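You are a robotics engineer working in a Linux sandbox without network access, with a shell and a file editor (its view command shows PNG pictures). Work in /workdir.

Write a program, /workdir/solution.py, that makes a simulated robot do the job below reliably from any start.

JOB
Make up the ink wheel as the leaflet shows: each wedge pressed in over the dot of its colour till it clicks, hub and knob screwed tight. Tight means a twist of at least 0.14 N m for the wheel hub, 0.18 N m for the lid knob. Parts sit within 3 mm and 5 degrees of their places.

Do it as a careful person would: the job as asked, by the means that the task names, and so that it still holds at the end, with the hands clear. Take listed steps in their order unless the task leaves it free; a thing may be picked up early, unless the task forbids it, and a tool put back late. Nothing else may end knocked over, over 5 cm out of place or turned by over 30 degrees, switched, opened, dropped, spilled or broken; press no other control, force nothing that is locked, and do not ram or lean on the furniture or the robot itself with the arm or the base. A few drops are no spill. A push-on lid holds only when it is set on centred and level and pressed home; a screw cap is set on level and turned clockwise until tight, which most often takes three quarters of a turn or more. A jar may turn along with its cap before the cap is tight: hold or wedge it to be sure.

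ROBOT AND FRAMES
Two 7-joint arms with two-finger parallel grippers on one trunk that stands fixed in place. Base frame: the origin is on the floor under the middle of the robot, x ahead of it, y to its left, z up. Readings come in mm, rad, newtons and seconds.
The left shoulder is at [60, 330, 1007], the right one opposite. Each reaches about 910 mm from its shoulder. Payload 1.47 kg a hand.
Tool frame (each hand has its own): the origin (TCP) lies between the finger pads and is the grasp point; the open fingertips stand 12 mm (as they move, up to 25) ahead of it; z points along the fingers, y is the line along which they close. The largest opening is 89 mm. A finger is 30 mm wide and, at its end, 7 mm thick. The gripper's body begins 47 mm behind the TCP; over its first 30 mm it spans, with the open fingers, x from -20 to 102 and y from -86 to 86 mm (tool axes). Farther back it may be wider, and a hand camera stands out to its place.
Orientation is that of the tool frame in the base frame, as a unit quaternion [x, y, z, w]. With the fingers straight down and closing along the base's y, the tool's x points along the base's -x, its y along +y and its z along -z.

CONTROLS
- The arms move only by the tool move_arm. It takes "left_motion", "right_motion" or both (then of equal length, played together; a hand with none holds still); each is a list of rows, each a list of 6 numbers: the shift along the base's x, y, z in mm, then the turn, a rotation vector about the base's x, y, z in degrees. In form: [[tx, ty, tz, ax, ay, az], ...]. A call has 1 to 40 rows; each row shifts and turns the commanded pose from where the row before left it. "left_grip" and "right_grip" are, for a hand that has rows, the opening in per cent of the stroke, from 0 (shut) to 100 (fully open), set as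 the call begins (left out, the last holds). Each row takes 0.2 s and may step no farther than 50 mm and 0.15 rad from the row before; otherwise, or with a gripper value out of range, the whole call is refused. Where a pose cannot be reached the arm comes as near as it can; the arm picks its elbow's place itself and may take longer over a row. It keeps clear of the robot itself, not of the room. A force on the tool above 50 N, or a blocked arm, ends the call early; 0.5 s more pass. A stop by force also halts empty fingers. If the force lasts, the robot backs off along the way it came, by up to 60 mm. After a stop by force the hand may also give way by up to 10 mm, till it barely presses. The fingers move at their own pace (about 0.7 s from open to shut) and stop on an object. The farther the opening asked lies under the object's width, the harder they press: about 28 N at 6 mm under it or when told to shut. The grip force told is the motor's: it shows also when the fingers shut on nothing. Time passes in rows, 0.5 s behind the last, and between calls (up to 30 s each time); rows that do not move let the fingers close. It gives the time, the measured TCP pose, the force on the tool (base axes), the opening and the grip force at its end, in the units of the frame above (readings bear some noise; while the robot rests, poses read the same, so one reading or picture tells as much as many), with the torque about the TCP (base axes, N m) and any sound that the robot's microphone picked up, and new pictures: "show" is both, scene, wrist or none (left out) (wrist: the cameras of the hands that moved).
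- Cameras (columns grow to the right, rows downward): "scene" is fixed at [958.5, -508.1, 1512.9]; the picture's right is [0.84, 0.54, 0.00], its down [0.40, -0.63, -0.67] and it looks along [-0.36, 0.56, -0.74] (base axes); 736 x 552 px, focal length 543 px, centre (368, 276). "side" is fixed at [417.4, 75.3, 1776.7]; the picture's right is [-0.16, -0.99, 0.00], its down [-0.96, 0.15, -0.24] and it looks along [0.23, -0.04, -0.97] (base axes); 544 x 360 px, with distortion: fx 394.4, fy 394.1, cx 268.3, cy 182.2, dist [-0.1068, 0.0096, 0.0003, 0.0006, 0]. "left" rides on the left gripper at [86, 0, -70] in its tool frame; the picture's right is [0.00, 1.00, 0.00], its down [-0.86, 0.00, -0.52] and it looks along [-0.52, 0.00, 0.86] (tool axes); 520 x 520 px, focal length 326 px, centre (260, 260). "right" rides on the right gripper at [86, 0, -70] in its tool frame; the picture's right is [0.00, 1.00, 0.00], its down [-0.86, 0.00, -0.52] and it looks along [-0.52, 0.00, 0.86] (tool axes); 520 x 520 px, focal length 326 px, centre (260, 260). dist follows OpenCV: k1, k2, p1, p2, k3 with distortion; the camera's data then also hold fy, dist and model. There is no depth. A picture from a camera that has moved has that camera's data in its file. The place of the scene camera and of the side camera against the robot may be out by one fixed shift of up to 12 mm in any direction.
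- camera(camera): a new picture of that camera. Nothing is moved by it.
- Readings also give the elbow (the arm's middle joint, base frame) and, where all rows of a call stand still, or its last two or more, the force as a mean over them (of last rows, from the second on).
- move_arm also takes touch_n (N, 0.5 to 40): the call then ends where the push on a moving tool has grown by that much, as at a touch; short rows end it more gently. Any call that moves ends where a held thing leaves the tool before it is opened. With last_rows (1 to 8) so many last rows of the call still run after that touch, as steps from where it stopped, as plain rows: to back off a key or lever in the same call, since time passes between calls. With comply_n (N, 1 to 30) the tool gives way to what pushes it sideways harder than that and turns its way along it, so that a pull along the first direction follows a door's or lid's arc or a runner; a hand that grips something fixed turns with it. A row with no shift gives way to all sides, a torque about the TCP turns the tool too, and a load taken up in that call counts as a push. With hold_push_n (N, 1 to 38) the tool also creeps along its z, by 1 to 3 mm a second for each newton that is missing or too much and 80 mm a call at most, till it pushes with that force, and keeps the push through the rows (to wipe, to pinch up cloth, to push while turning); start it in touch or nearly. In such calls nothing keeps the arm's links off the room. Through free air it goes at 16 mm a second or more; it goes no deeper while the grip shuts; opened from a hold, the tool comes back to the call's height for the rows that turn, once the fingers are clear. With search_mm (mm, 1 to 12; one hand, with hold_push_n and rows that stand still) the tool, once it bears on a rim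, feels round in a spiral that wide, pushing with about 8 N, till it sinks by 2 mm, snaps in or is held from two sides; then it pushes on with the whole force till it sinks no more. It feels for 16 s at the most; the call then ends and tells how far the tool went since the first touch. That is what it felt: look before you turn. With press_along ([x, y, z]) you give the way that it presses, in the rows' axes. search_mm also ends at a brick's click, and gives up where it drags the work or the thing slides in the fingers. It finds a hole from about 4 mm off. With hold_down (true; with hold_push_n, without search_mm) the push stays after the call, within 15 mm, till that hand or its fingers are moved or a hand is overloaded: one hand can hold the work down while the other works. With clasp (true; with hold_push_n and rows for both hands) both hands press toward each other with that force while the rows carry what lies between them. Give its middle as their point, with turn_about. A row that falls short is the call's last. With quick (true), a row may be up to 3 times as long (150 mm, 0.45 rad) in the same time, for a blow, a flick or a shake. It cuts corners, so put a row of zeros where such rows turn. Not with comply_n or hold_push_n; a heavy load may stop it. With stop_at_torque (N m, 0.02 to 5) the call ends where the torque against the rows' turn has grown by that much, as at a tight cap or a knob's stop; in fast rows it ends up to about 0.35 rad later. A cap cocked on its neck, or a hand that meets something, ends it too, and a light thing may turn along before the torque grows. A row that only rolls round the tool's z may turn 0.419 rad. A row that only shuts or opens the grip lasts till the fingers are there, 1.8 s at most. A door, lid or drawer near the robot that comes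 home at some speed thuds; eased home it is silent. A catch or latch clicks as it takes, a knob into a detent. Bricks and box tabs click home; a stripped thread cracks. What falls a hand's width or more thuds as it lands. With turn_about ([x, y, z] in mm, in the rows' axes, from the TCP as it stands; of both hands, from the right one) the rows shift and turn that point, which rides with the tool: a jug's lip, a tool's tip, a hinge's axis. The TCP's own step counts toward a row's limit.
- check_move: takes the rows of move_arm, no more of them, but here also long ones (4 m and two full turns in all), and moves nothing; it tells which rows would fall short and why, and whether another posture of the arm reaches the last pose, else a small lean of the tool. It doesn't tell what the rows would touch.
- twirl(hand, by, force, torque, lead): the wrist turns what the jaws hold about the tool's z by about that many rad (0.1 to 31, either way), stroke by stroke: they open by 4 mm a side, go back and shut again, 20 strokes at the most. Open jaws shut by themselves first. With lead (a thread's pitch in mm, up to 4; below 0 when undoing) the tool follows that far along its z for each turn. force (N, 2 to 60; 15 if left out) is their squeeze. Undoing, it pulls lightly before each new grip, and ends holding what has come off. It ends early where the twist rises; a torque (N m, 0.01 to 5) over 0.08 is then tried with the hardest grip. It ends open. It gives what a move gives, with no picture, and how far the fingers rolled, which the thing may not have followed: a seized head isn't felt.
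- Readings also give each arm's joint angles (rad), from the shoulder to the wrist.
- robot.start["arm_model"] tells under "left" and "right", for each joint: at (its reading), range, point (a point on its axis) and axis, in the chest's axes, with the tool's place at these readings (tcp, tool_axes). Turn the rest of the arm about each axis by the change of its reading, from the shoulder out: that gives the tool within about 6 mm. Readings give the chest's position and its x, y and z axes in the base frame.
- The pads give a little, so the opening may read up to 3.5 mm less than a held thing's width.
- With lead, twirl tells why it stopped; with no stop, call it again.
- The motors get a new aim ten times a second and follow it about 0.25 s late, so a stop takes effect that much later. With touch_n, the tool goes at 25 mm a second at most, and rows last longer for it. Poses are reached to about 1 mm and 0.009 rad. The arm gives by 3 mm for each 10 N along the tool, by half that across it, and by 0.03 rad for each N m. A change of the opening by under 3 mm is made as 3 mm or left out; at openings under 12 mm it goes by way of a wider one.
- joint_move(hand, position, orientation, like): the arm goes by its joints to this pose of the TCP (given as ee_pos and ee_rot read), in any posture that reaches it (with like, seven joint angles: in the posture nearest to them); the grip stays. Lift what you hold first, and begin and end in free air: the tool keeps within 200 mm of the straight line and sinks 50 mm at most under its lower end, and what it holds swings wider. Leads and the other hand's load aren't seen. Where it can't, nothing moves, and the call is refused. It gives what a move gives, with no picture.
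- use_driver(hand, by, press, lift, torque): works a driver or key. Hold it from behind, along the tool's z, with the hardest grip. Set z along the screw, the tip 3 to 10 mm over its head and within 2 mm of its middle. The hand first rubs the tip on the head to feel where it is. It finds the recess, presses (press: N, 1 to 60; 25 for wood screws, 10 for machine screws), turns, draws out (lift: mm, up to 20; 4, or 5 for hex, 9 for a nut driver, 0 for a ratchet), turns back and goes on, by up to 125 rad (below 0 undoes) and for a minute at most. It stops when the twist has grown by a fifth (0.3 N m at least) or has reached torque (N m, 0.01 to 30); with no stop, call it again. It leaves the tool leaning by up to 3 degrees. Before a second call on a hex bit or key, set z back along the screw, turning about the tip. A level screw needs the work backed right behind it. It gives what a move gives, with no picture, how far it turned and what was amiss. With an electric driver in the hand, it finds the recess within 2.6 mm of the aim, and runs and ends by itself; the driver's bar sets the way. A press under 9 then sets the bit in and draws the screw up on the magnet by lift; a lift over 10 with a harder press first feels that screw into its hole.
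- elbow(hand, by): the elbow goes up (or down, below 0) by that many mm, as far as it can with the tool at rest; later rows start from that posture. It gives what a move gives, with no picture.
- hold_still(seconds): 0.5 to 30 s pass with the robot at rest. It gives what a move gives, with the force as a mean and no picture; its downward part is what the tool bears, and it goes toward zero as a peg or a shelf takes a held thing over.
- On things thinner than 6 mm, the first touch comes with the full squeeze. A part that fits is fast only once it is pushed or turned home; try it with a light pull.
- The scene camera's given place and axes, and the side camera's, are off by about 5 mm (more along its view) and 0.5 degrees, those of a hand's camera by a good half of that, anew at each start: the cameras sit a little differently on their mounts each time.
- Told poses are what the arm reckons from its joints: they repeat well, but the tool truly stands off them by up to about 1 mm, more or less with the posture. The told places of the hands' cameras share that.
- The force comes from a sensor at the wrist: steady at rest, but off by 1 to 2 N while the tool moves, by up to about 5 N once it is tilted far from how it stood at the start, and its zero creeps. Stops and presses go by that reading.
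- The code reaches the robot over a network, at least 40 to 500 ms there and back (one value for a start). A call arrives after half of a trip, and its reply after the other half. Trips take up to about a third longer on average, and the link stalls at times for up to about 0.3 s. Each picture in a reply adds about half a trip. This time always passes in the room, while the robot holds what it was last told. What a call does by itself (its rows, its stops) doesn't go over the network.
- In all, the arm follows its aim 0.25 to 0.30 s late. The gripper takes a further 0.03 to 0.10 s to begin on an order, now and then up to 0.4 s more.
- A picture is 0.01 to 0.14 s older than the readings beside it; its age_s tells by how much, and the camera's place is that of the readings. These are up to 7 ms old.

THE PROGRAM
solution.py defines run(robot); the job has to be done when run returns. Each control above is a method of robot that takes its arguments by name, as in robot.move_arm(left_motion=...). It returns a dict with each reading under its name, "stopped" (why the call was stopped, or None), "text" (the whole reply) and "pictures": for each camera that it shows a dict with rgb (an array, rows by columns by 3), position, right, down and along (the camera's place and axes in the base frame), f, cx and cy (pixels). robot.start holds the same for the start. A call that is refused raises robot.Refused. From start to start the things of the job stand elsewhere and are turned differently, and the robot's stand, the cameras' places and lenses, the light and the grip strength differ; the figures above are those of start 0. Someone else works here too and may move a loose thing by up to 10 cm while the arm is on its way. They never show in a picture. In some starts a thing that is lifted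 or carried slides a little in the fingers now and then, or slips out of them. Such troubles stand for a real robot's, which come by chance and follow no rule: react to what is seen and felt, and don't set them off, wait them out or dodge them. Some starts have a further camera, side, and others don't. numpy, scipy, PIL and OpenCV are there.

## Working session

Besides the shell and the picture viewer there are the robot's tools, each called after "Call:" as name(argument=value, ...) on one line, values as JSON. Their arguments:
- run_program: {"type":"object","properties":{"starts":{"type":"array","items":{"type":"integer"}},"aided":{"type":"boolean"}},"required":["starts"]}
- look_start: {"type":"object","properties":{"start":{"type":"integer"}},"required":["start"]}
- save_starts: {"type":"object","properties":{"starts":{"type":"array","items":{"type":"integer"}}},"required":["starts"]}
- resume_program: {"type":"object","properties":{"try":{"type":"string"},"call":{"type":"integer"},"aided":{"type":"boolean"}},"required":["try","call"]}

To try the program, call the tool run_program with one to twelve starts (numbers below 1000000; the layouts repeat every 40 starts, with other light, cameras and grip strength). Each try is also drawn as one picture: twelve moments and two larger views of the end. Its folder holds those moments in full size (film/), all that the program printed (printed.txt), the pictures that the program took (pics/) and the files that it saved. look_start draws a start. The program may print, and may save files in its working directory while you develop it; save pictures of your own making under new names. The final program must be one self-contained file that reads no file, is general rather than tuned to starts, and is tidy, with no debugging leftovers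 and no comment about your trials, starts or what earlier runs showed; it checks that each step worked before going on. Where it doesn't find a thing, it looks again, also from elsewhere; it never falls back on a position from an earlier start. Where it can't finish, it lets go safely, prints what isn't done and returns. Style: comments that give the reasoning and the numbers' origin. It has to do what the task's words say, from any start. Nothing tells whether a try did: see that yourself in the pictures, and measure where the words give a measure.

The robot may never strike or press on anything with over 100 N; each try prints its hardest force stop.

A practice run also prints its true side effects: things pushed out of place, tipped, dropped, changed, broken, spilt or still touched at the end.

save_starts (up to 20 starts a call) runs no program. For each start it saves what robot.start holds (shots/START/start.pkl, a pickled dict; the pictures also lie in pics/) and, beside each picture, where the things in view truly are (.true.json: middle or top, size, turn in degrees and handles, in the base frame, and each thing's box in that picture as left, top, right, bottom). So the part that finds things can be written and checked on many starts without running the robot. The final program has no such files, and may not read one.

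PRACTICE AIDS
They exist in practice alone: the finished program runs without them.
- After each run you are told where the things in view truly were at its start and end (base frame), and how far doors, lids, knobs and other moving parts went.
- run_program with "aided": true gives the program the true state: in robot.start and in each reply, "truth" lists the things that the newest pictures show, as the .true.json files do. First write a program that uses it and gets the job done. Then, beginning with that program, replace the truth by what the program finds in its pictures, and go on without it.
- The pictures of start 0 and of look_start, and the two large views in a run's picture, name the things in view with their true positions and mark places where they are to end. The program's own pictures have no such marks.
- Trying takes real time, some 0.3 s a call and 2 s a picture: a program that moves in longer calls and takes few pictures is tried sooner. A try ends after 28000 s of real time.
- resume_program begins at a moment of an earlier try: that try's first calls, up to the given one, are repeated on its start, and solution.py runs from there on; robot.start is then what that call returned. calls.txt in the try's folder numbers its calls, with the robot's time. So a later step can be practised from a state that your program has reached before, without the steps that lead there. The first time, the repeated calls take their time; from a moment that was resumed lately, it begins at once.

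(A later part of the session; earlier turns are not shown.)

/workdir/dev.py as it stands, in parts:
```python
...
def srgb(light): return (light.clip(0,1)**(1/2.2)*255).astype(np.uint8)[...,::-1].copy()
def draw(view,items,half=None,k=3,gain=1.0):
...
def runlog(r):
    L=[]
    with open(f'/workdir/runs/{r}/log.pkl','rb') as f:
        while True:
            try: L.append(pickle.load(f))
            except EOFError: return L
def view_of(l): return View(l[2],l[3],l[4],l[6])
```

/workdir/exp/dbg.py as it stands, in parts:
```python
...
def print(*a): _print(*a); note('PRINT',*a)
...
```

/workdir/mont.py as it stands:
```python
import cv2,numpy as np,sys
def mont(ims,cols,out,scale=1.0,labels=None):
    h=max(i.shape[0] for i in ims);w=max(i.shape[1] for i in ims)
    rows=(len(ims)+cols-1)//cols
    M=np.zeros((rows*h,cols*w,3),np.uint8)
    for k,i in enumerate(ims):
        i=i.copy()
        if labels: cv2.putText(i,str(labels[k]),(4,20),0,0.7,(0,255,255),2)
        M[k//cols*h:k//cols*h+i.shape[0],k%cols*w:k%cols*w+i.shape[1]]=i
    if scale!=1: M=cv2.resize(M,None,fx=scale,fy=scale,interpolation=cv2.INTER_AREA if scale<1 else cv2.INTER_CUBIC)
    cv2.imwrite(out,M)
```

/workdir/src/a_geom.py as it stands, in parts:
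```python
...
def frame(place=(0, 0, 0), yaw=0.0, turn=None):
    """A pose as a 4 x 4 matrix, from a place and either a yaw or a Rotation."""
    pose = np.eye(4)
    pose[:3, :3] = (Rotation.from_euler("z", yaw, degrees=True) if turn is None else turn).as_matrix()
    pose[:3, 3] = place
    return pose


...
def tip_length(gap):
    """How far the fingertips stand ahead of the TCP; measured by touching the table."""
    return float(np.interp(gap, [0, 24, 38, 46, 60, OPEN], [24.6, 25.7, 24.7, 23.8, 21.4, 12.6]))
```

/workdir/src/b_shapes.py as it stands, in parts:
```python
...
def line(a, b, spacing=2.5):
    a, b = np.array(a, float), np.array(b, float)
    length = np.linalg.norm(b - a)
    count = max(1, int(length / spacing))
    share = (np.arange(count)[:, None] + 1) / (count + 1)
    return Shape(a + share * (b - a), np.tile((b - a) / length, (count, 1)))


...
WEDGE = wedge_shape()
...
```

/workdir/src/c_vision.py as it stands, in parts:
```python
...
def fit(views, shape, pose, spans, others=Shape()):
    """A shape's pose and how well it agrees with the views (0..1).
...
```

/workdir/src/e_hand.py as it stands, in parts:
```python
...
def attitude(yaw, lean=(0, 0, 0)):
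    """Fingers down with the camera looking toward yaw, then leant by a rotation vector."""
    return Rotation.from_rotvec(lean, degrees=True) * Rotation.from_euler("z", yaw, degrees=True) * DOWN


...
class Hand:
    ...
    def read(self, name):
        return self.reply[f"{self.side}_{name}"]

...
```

View /workdir/v/miss.png

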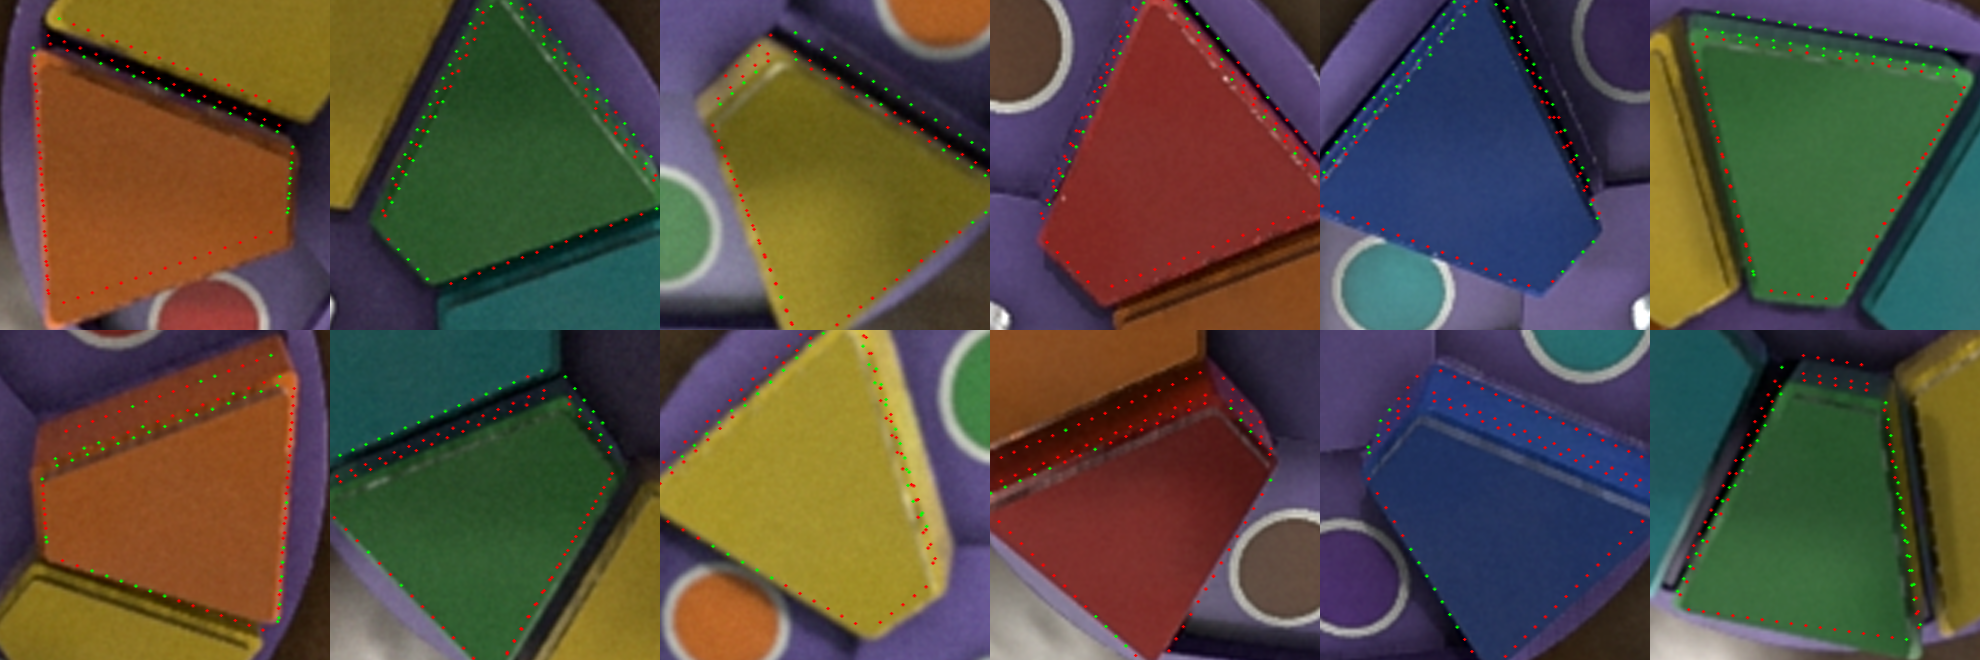

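```bash
cd /workdir && grep -n "tighten\|lowered\|felt\|PRINT" runs/021_start24/notes.txt | cut -c1-220; echo; grep -n "holder \[\|lowered\|tighten\|felt" runs/021_start12/notes.txt | tail -60 | cut -c1-200
```

```text
95:42 t443 PRINT green wedge: it did not click; trying again
154:74 t805 lowered wheel hub 0 0 [-0.04 -0.2  -5.5 ] 763.10
172:74 t805 tighten 13 [0.   0.16 0.19 0.18 0.17 0.21 0.24] -0.80 27.90 []
174:74 t805 felt 811.20 812.00
182:79 t976 lowered lid 0 0 [  0.1    0.42 -22.4 ] 766.10
193:86 t1043 lowered lid knob 0 0 [ 0.48 -0.09 -6.1 ] 805.20
213:86 t1043 tighten 13 [0.   0.15 0.15 0.16 0.16 0.19 0.17 0.19 0.18 0.13] -2.30 27.90 []
216:86 t1043 tighten 15 [ 0.   -0.05  0.12  0.22  0.2   0.23] -2.10 28.40 []
219:86 t1043 tighten 11 [0.   0.13 0.13 0.06 0.11 0.21 0.23] -2.00 27.10 []
222:86 t1043 tighten 17 [0.   0.16 0.12 0.06] -2.10 28.00 []
225:86 t1043 tighten 13 [0.   0.21 0.18 0.14 0.12 0.02] -2.30 28.30 []
228:86 t1043 tighten 19 [0.   0.17 0.1 ] -2.10 28.50 []
230:86 t1043 felt 818 818.60

3:3 t36 holder [631.07 -30.95 751.48  15.77] 0.81 9
4:4 t42 holder [633.38 -31.27 751.38  15.8 ] 0.85 9
5:5 t45 holder [633.48 -31.58 751.07  15.74] 0.84 9
7:6 t51 holder [632.06 -33.15 751.41  15.76] 0.84 9
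8:6 t51 holder [632.11 -31.8  750.13  15.76] 0.81 9
9:6 t51 holder [632.11 -31.76 749.91  15.78] 0.85 9
10:6 t51 holder [632.24 -32.03 749.85  15.76] 0.84 9
11:6 t51 holder [632.26 -31.82 750.09  15.76] 0.84 9
15:7 t68 holder [635.95 -27.99 750.25  15.77] 0.84 7
16:8 t73 holder [627.68 -28.53 749.97  15.78] 0.86 9
17:9 t76 holder [627.89 -28.3  750.47  15.83] 0.82 9
18:10 t81 holder [632.42 -35.29 750.27  15.82] 0.82 9
19:10 t81 holder [632.02 -30.63 750.03  15.79] 0.85 7
20:10 t81 holder [631.98 -30.62 750.03  15.82] 0.86 9
21:10 t81 holder [632.08 -30.43 749.98  15.83] 0.84 9
22:10 t81 holder [632.14 -30.58 749.97  15.83] 0.84 9
29:15 t114 holder [632.21 -30.88 750.28  15.78] 0.82 7
35:16 t146 holder [633.   -32.64 750.09  15.7 ] 0.82 9
36:17 t170 holder [ 632.21  -30.38  749.91 -172.44] 0.80 8
44:22 t212 holder [ 632.23  -29.15  750.02 -172.43] 0.76 6
58:27 t278 holder [ 635.59  -31.37  750.12 -172.47] 0.81 6
76:36 t380 holder [ 632.85  -32.03  750.09 -171.65] 0.81 5
83:37 t411 holder [ 635.68  -35.39  749.94 -171.72] 0.70 9
84:38 t438 holder [632.52 -34.09 749.76 -52.48] 0.75 9
93:44 t485 holder [632.74 -32.92 749.99 -52.46] 0.68 5
108:53 t572 holder [632.95 -33.5  749.95 -52.13] 0.66 4
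118:58 t627 holder [634.57 -34.11 750.02 -51.94] 0.65 5
128:63 t684 holder [638.03 -36.39 750.43 -52.2 ] 0.65 7
136:64 t718 holder [641.26 -40.   749.77 -51.94] 0.63 9
137:65 t746 holder [637.71 -38.46 750.1   67.63] 0.59 9
146:70 t787 holder [637.91 -37.12 750.09  67.67] 0.61 6
161:77 t852 holder [639.93 -38.6  749.92  67.17] 0.59 4
171:82 t901 holder [642.45 -40.07 750.12  67.34] 0.57 5
184:87 t968 holder [645.3  -43.38 750.17  67.18] 0.59 5
185:87 t968 lowered wheel hub 0 0 [-0.48  0.16 -5.7 ] 762.90
203:87 t968 tighten 13 [0.   0.17 0.22 0.21 0.25] -0.70 27.50 []
205:87 t968 felt 811.20 812.00
211:92 t1136 holder [647.11 -40.84 749.89  -6.82] 0.40 0
213:93 t1159 holder [647.09 -40.59 750.25  73.14] 0.51 9
219:98 t1197 holder [647.2  -40.72 750.1   -6.8 ] 0.39 1
221:99 t1221 holder [647.03 -40.39 750.38  73.18] 0.53 9
227:104 t1260 holder [647.22 -40.93 749.97  -6.82] 0.38 1
229:105 t1285 holder [647.33 -40.41 750.33  73.2 ] 0.52 9
235:110 t1327 holder [647.31 -40.94 749.99  -6.8 ] 0.41 1
236:110 t1327 lowered lid 0 0 [  0.15   0.83 -22.8 ] 765.70
250:120 t1417 holder [646.77 -40.65 749.55  -6.77] 0.36 0
252:121 t1447 holder [646.71 -40.3  750.17  -6.92] 0.40 1
258:126 t1491 holder [646.66 -40.54 749.63  33.24] 0.36 1
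260:127 t1520 holder [646.45 -40.09 749.43  -6.95] 0.43 1
267:132 t1564 holder [646.64 -40.8  750.01  -6.79] 0.38 0
270:133 t1593 holder [646.25 -40.44 749.48  -6.97] 0.43 1
276:138 t1638 holder [646.72 -40.8  749.83  -6.78] 0.37 0
278:139 t1667 holder [646.55 -40.3  749.56  -6.92] 0.43 1
284:144 t1707 holder [646.72 -40.61 749.69  33.21] 0.37 0
287:145 t1736 holder [646.19 -40.19 749.52  -6.94] 0.44 1
295:150 t1782 holder [646.65 -40.59 749.72  33.22] 0.34 0
297:151 t1810 holder [646.55 -40.17 749.67  -6.9 ] 0.43 1
304:156 t1858 holder [646.63 -40.54 749.65  -6.8 ] 0.36 0
306:157 t1887 holder [646.46 -40.21 749.99  -6.92] 0.42 1
313:162 t1933 holder [646.65 -40.59 750.13  33.19] 0.37 0
```

```bash
cd /workdir && grep -h "slipped" runs/*/printed.txt | sort | uniq -c; grep -h "in hand" runs/021_start0/notes.txt runs/021_start12/notes.txt runs/021_start24/notes.txt | cut -c1-120 | head -90
cat > a6.py <<'E'
exec(open('dev.py').read())
np.set_printoptions(suppress=True,precision=1,linewidth=200)
ims=[]
def load_of(side):
    turn = attitude(side); g=frame([0,0,12]-tip_length(38)*turn.apply([0,0,1]),turn=turn); return np.linalg.inv(g)
for r,idx in (('021_start1',(49,50,59,60,34,35)),):
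    L=runlog(r)
    for i in idx:
        v=view_of(L[i])
        best=max(((fit([v],WEDGE,v.tool@load_of(s),{1:6})[1],s) for s in (90,-90)))
        P=v.tool@load_of(best[1])
        ims.append(draw(v,[(WEDGE,P)],80,4,1.6))
cv2.imwrite('v/inhand.png',np.vstack([np.hstack(ims[0::2]),np.hstack(ims[1::2])]))
E
python3 a6.py
```

```text
21 t205 in hand yellow wedge 0.04 0.45 true [ 1.05 -0.38 -0.  ] tilt 0
22 t209 in hand yellow wedge -0.21 0.51 true [ 1.15 -0.21 -0.29] tilt 0
26 t259 in hand orange wedge 0.70 0.43 true [-0.26  1.25  0.  ] tilt 0
27 t266 in hand orange wedge 2.38 0.49 true [0.22 0.37 0.8 ] tilt 0
31 t306 in hand orange wedge -0.54 0.28 true [ 0.58 -2.67 -0.25] tilt 9
35 t348 in hand orange wedge -0.65 0.46 true [ 0.26 -0.57 -0.  ] tilt 0
36 t354 in hand orange wedge -0.03 0.47 true [ 0.36 -1.37  0.6 ] tilt 0
40 t405 in hand red wedge 0.18 0.44 true [-0.96  1.66  0.01] tilt 0
41 t412 in hand red wedge 1.59 0.37 true [0.09 0.73 0.1 ] tilt 0
47 t516 in hand blue wedge -0.27 0.41 true [ 0.44 -1.23  0.1 ] tilt 0
48 t521 in hand blue wedge -0.51 0.45 true [ 0.09 -0.61 -0.3 ] tilt 0
52 t570 in hand teal wedge 0.91 0.37 true [-0.66  1.65 -0.  ] tilt 0
53 t579 in hand teal wedge 2.15 0.49 true [0.55 0.43 0.  ] tilt 1
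57 t632 in hand green wedge 0.51 0.48 true [-0.8   1.34  0.  ] tilt 0
58 t640 in hand green wedge 1.99 0.30 true [-0.03  0.44 -0.3 ] tilt 0
62 t687 in hand green wedge 0.59 0.20 true [1.87 0.33 3.21] tilt 2
14 t108 in hand yellow wedge 0.10 0.42 true [-0.09 -1.13  0.  ] tilt 0
15 t114 in hand yellow wedge -0.49 0.50 true [ 0.28 -0.75  0.9 ] tilt 0
21 t205 in hand orange wedge -0.01 0.40 true [-0.07 -1.06 -0.  ] tilt 0
22 t212 in hand orange wedge -0.35 0.33 true [-0.37 -0.64  0.3 ] tilt 1
26 t271 in hand red wedge -0.07 0.46 true [-0.15 -0.83  0.  ] tilt 0
27 t278 in hand red wedge -1.71 0.42 true [ 0.01 -0.27  1.  ] tilt 0
31 t318 in hand red wedge 1.48 0.50 true [-0.09  0.72 -1.31] tilt 11
35 t373 in hand red wedge 0.36 0.46 true [ 0.52 -0.77  0.  ] tilt 0
36 t380 in hand red wedge -1.25 0.43 true [-0.09  0.59  0.7 ] tilt 0
43 t480 in hand blue wedge 0.45 0.49 true [-0.87  0.76 -0.  ] tilt 0
44 t485 in hand blue wedge 1.46 0.38 true [-0.82  0.45  0.39] tilt 0
48 t529 in hand blue wedge 0.36 0.39 true [ 0.3  -1.57 -1.3 ] tilt 10
52 t567 in hand blue wedge -0.51 0.33 true [ 0.27  0.82 -0.  ] tilt 0
53 t572 in hand blue wedge 1.46 0.48 true [-0.93  0.83  0.4 ] tilt 0
57 t620 in hand teal wedge -0.41 0.38 true [-0.11 -1.6   0.01] tilt 0
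58 t627 in hand teal wedge -0.59 0.29 true [-0.69 -0.11  0.2 ] tilt 0
62 t677 in hand green wedge -0.16 0.47 true [ 0.75 -1.25  0.  ] tilt 0
63 t684 in hand green wedge -1.31 0.45 true [-0.05  0.54  0.2 ] tilt 0
69 t783 in hand brown wedge 0.35 0.36 true [ 0.08  0.82 -0.  ] tilt 0
70 t787 in hand brown wedge 1.62 0.38 true [-0.22  0.9   0.8 ] tilt 0
76 t846 in hand pink wedge 0.24 0.39 true [-0.55 -1.08 -0.  ] tilt 0
77 t852 in hand pink wedge -0.94 0.34 true [-0.73 -0.72 -0.11] tilt 0
81 t895 in hand purple wedge -0.26 0.34 true [-0.02  1.38 -0.  ] tilt 0
82 t901 in hand purple wedge -0.22 0.49 true [-0.15  0.81  0.4 ] tilt 0
86 t963 in hand wheel hub 0.14 0.28 true [0.47 0.29 0.5 ] tilt 0
87 t968 in hand wheel hub -0.67 0.70 true [-0.13  0.25  0.5 ] tilt 0
91 t1129 in hand lid -0.36 0.27 true [-0.23 -0.66  0.5 ] tilt 0
92 t1136 in hand lid -1.50 0.36 true [ 0.29  0.2  -0.2 ] tilt 0
97 t1190 in hand lid -0.72 0.31 true [ 0.09 -0.9   0.5 ] tilt 0
98 t1197 in hand lid -1.43 0.44 true [-0.18 -0.5  -0.1 ] tilt 0
103 t1252 in hand lid -0.48 0.43 true [-0.28 -0.77  0.5 ] tilt 0
104 t1260 in hand lid -1.65 0.42 true [-0.85 -0.68 -0.1 ] tilt 0
109 t1317 in hand lid -0.25 0.29 true [-0.01  0.22  0.5 ] tilt 0
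110 t1327 in hand lid -1.54 0.45 true [-0.39 -0.38 -0.1 ] tilt 0
119 t1410 in hand lid knob -0.32 0.42 true [0.2  0.03 0.  ] tilt 0
120 t1417 in hand lid knob -1.29 0.58 true [-0.54  0.19  0.3 ] tilt 0
125 t1481 in hand lid knob -0.61 0.39 true [-0.41 -0.75  0.  ] tilt 0
126 t1491 in hand lid knob -2.06 0.48 true [-0.01 -0.96  0.2 ] tilt 0
131 t1556 in hand lid knob -0.68 0.41 true [ 0.41 -0.21  0.  ] tilt 0
132 t1564 in hand lid knob -1.87 0.49 true [-0.04 -1.03 -0.3 ] tilt 0
137 t1629 in hand lid knob -0.17 0.27 true [ 0.18 -0.58 -0.1 ] tilt 0
138 t1638 in hand lid knob -1.30 0.44 true [-0.57 -0.43 -0.4 ] tilt 0
143 t1700 in hand lid knob -0.44 0.40 true [ 0.36 -0.58  0.  ] tilt 0
144 t1707 in hand lid knob -1.52 0.55 true [-0.56  0.05 -0.8 ] tilt 0
149 t1775 in hand lid knob -0.32 0.38 true [ 0.49 -0.43  0.  ] tilt 0
150 t1782 in hand lid knob -1.85 0.44 true [ 0.25 -0.59 -0.4 ] tilt 0
155 t1850 in hand lid knob -1.07 0.39 true [ 0.61 -1.13  0.01] tilt 0
156 t1858 in hand lid knob -1.95 0.56 true [ 0.03 -1.24 -0.5 ] tilt 0
161 t1923 in hand lid knob -0.22 0.30 true [ 0.74 -0.5  -0.  ] tilt 0
162 t1933 in hand lid knob -1.56 0.56 true [-0.24 -1.12 -0.31] tilt 0
14 t128 in hand yellow wedge -0.28 0.33 true [-0.23  0.86  0.  ] tilt 0
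15 t134 in hand yellow wedge -0.19 0.31 true [ 0.96  1.24 -0.09] tilt 0
19 t190 in hand orange wedge 0.43 0.44 true [ 0.6   1.5  -0.01] tilt 0
20 t198 in hand orange wedge -0.09 0.37 true [0.38 0.9  0.4 ] tilt 0
26 t268 in hand red wedge -0.52 0.40 true [-0.65 -1.02 -0.  ] tilt 0
27 t274 in hand red wedge -0.90 0.42 true [ 0.46 -1.13  1.1 ] tilt 1
31 t326 in hand blue wedge -0.66 0.34 true [-0.4  -0.24 -0.  ] tilt 0
32 t332 in hand blue wedge -0.26 0.37 true [-0.41 -0.99  0.2 ] tilt 1
36 t377 in hand teal wedge -0.10 0.38 true [0.18 0.51 0.  ] tilt 0
37 t386 in hand teal wedge 2.03 0.36 true [0.05 1.93 0.6 ] tilt 1
41 t436 in hand green wedge 0.64 0.39 true [0.5 1.5 0. ] tilt 0
42 t443 in hand green wedge 1.47 0.29 true [-0.29  2.11  0.01] tilt 0
46 t498 in hand green wedge -0.94 0.19 true [-0.5  -0.25  0.94] tilt 10
50 t542 in hand green wedge 0.68 0.49 true [0.57 1.59 0.  ] tilt 0
51 t548 in hand green wedge 2.00 0.29 true [ 0.53  2.44 -0.1 ] tilt 0
52 t551 in hand green wedge 2.07 0.33 true [ 0.41  2.73 -0.1 ] tilt 0
56 t596 in hand brown wedge 0.04 0.48 true [-0.29 -0.33 -0.  ] tilt 0
57 t604 in hand brown wedge -1.49 0.41 true [-0.29 -1.65  0.2 ] tilt 1
63 t667 in hand pink wedge -0.18 0.40 true [-0.32 -1.1   0.  ] tilt 0
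64 t673 in hand pink wedge -1.02 0.35 true [-0.22 -1.13  0.29] tilt 0
68 t726 in hand purple wedge -0.27 0.44 true [-0.1  -1.16 -0.  ] tilt 0
69 t731 in hand purple wedge -0.09 0.34 true [-0.8  -1.25  0.7 ] tilt 0
73 t800 in hand wheel hub 0.15 0.67 true [-0.07 -0.15 -0.51] tilt 0
74 t805 in hand wheel hub -0.64 0.31 true [ 0.82 -0.81 -0.11] tilt 0
```

View /workdir/v/inhand.png

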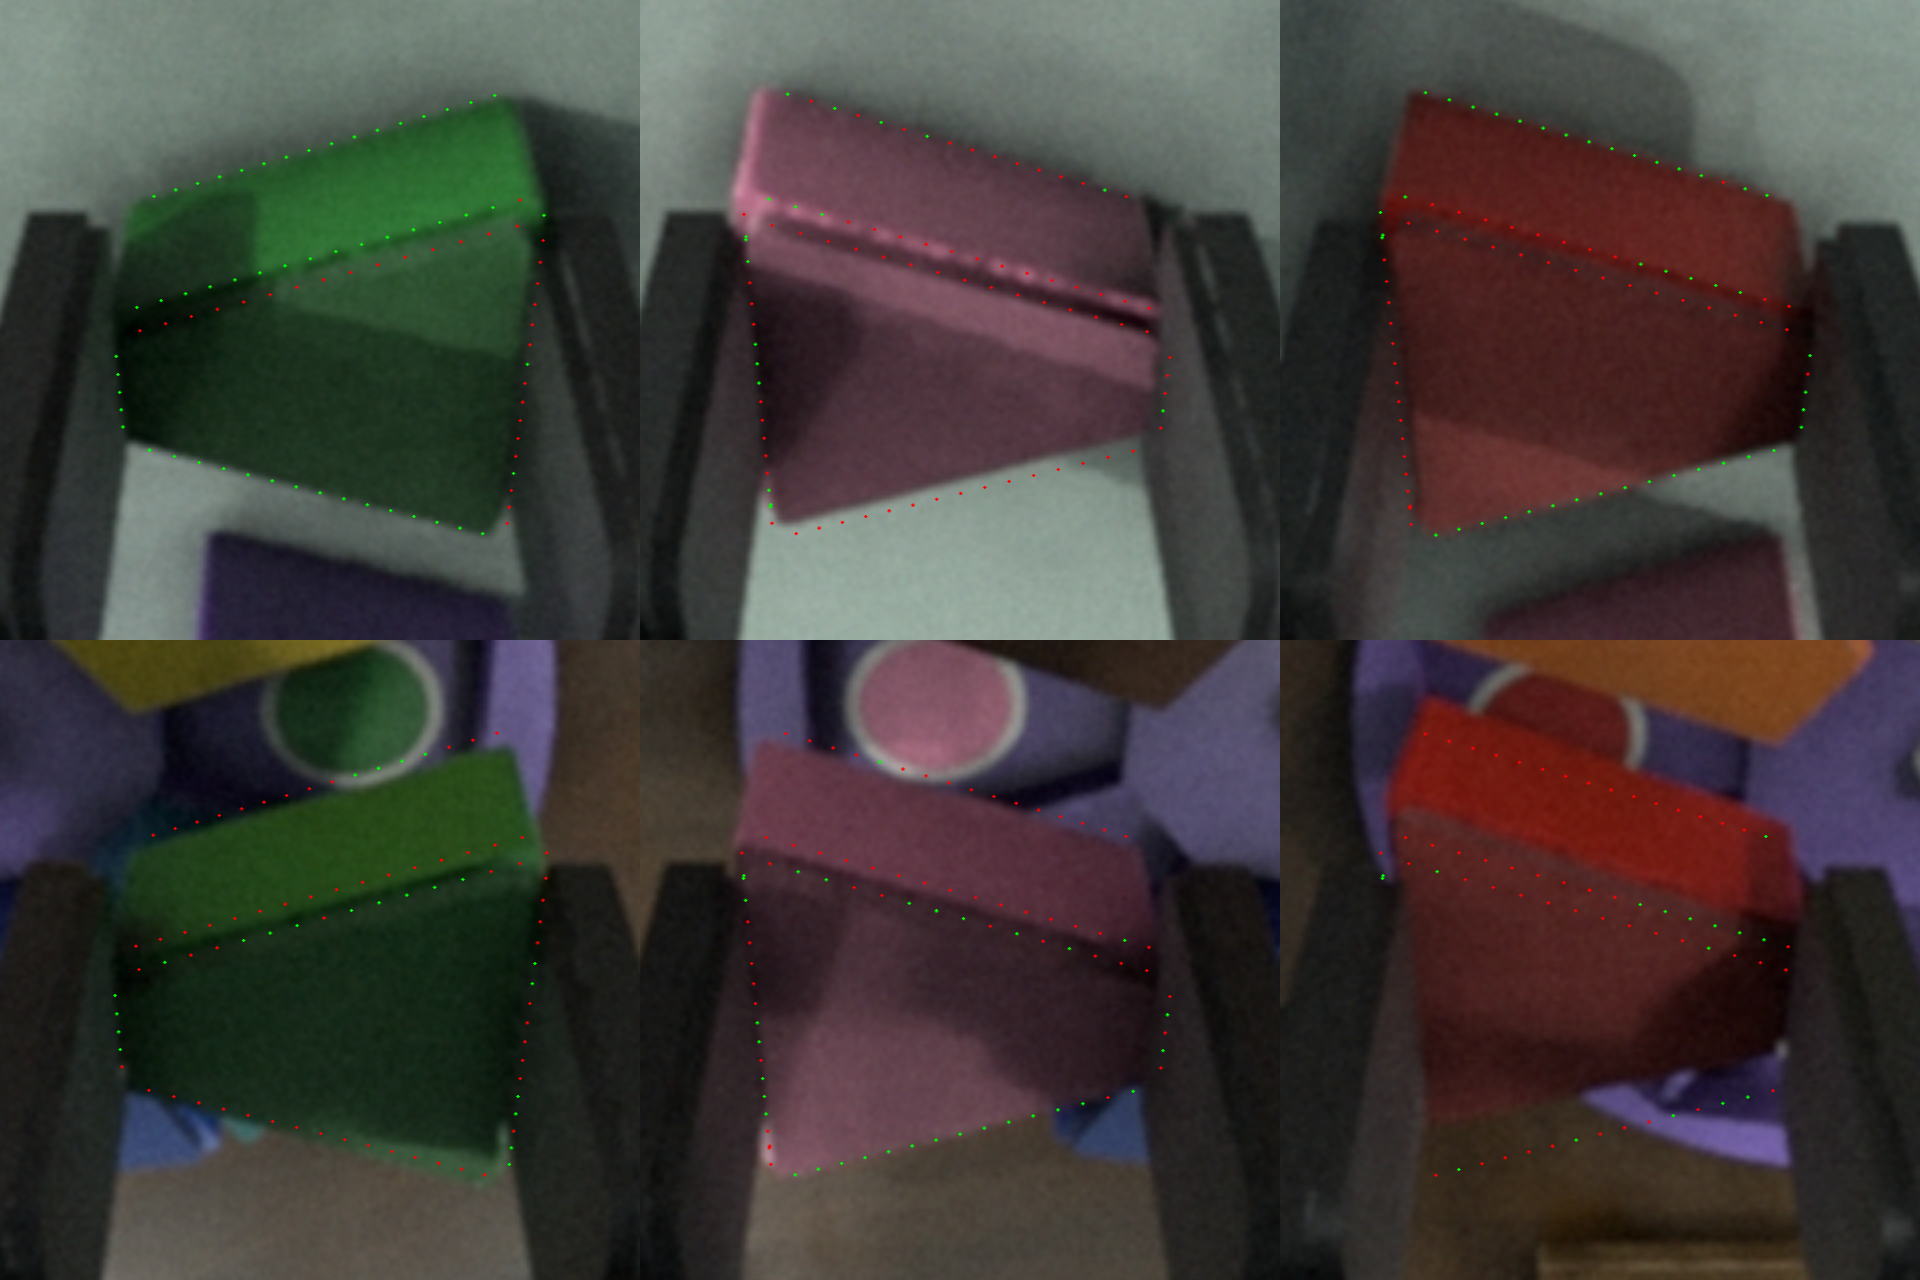

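```bash
cd /workdir && cat > a7.py <<'E'
exec(open('dev.py').read())
np.set_printoptions(suppress=True,precision=2,linewidth=200)
L=runlog('021_start1')
ims=[]
for i in (48,49,50,58,59,60):
    l=L[i]; v=view_of(l)
    rel=np.linalg.inv(v.tool)@v.told
    print(i,l[0],l[4],rel[:3,3],rel[:3,2],rel[:3,1],{k:l[2][k] for k in l[2] if k not in('rgb','position','right','down','along')})
    im=cv2.resize(srgb(v.light*2.5)[300:420,170:350],None,fx=4,fy=4,interpolation=cv2.INTER_CUBIC)
    for y in range(0,480,40): cv2.line(im,(0,y),(30,y),(0,255,255),1); cv2.line(im,(690,y),(720,y),(0,255,255),1)
    ims.append(im)
cv2.imwrite('v/a.png',np.vstack([np.hstack(ims[:3]),np.hstack(ims[3:])]))
E
python3 a7.py
```

```text
48 511.3 37.8 [ 87.1   -0.24 -70.14] [-0.52 -0.    0.86] [-0.86 -0.   -0.52] {'f': 326.2, 'cx': 260.0, 'cy': 260.0, 'age_s': 0.045}
49 512.4 37.8 [ 87.1   -0.24 -70.14] [-0.52 -0.    0.86] [-0.86 -0.   -0.52] {'f': 326.2, 'cx': 260.0, 'cy': 260.0, 'age_s': 0.043}
50 519.4 37.8 [ 85.8   -0.24 -69.71] [-0.52 -0.    0.86] [-0.86 -0.   -0.52] {'f': 326.2, 'cx': 260.0, 'cy': 260.0, 'age_s': 0.047}
58 637.3 37.8 [ 86.92  -0.4  -69.85] [-0.52 -0.    0.86] [-0.86 -0.   -0.52] {'f': 326.2, 'cx': 260.0, 'cy': 260.0, 'age_s': 0.045}
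59 638.4 37.8 [ 87.02  -0.55 -69.73] [-0.52 -0.    0.86] [-0.86  0.   -0.52] {'f': 326.2, 'cx': 260.0, 'cy': 260.0, 'age_s': 0.03}
60 644.7 37.8 [ 85.82  -0.2  -69.92] [-0.52 -0.    0.86] [-0.86 -0.   -0.52] {'f': 326.2, 'cx': 260.0, 'cy': 260.0, 'age_s': 0.031}
```

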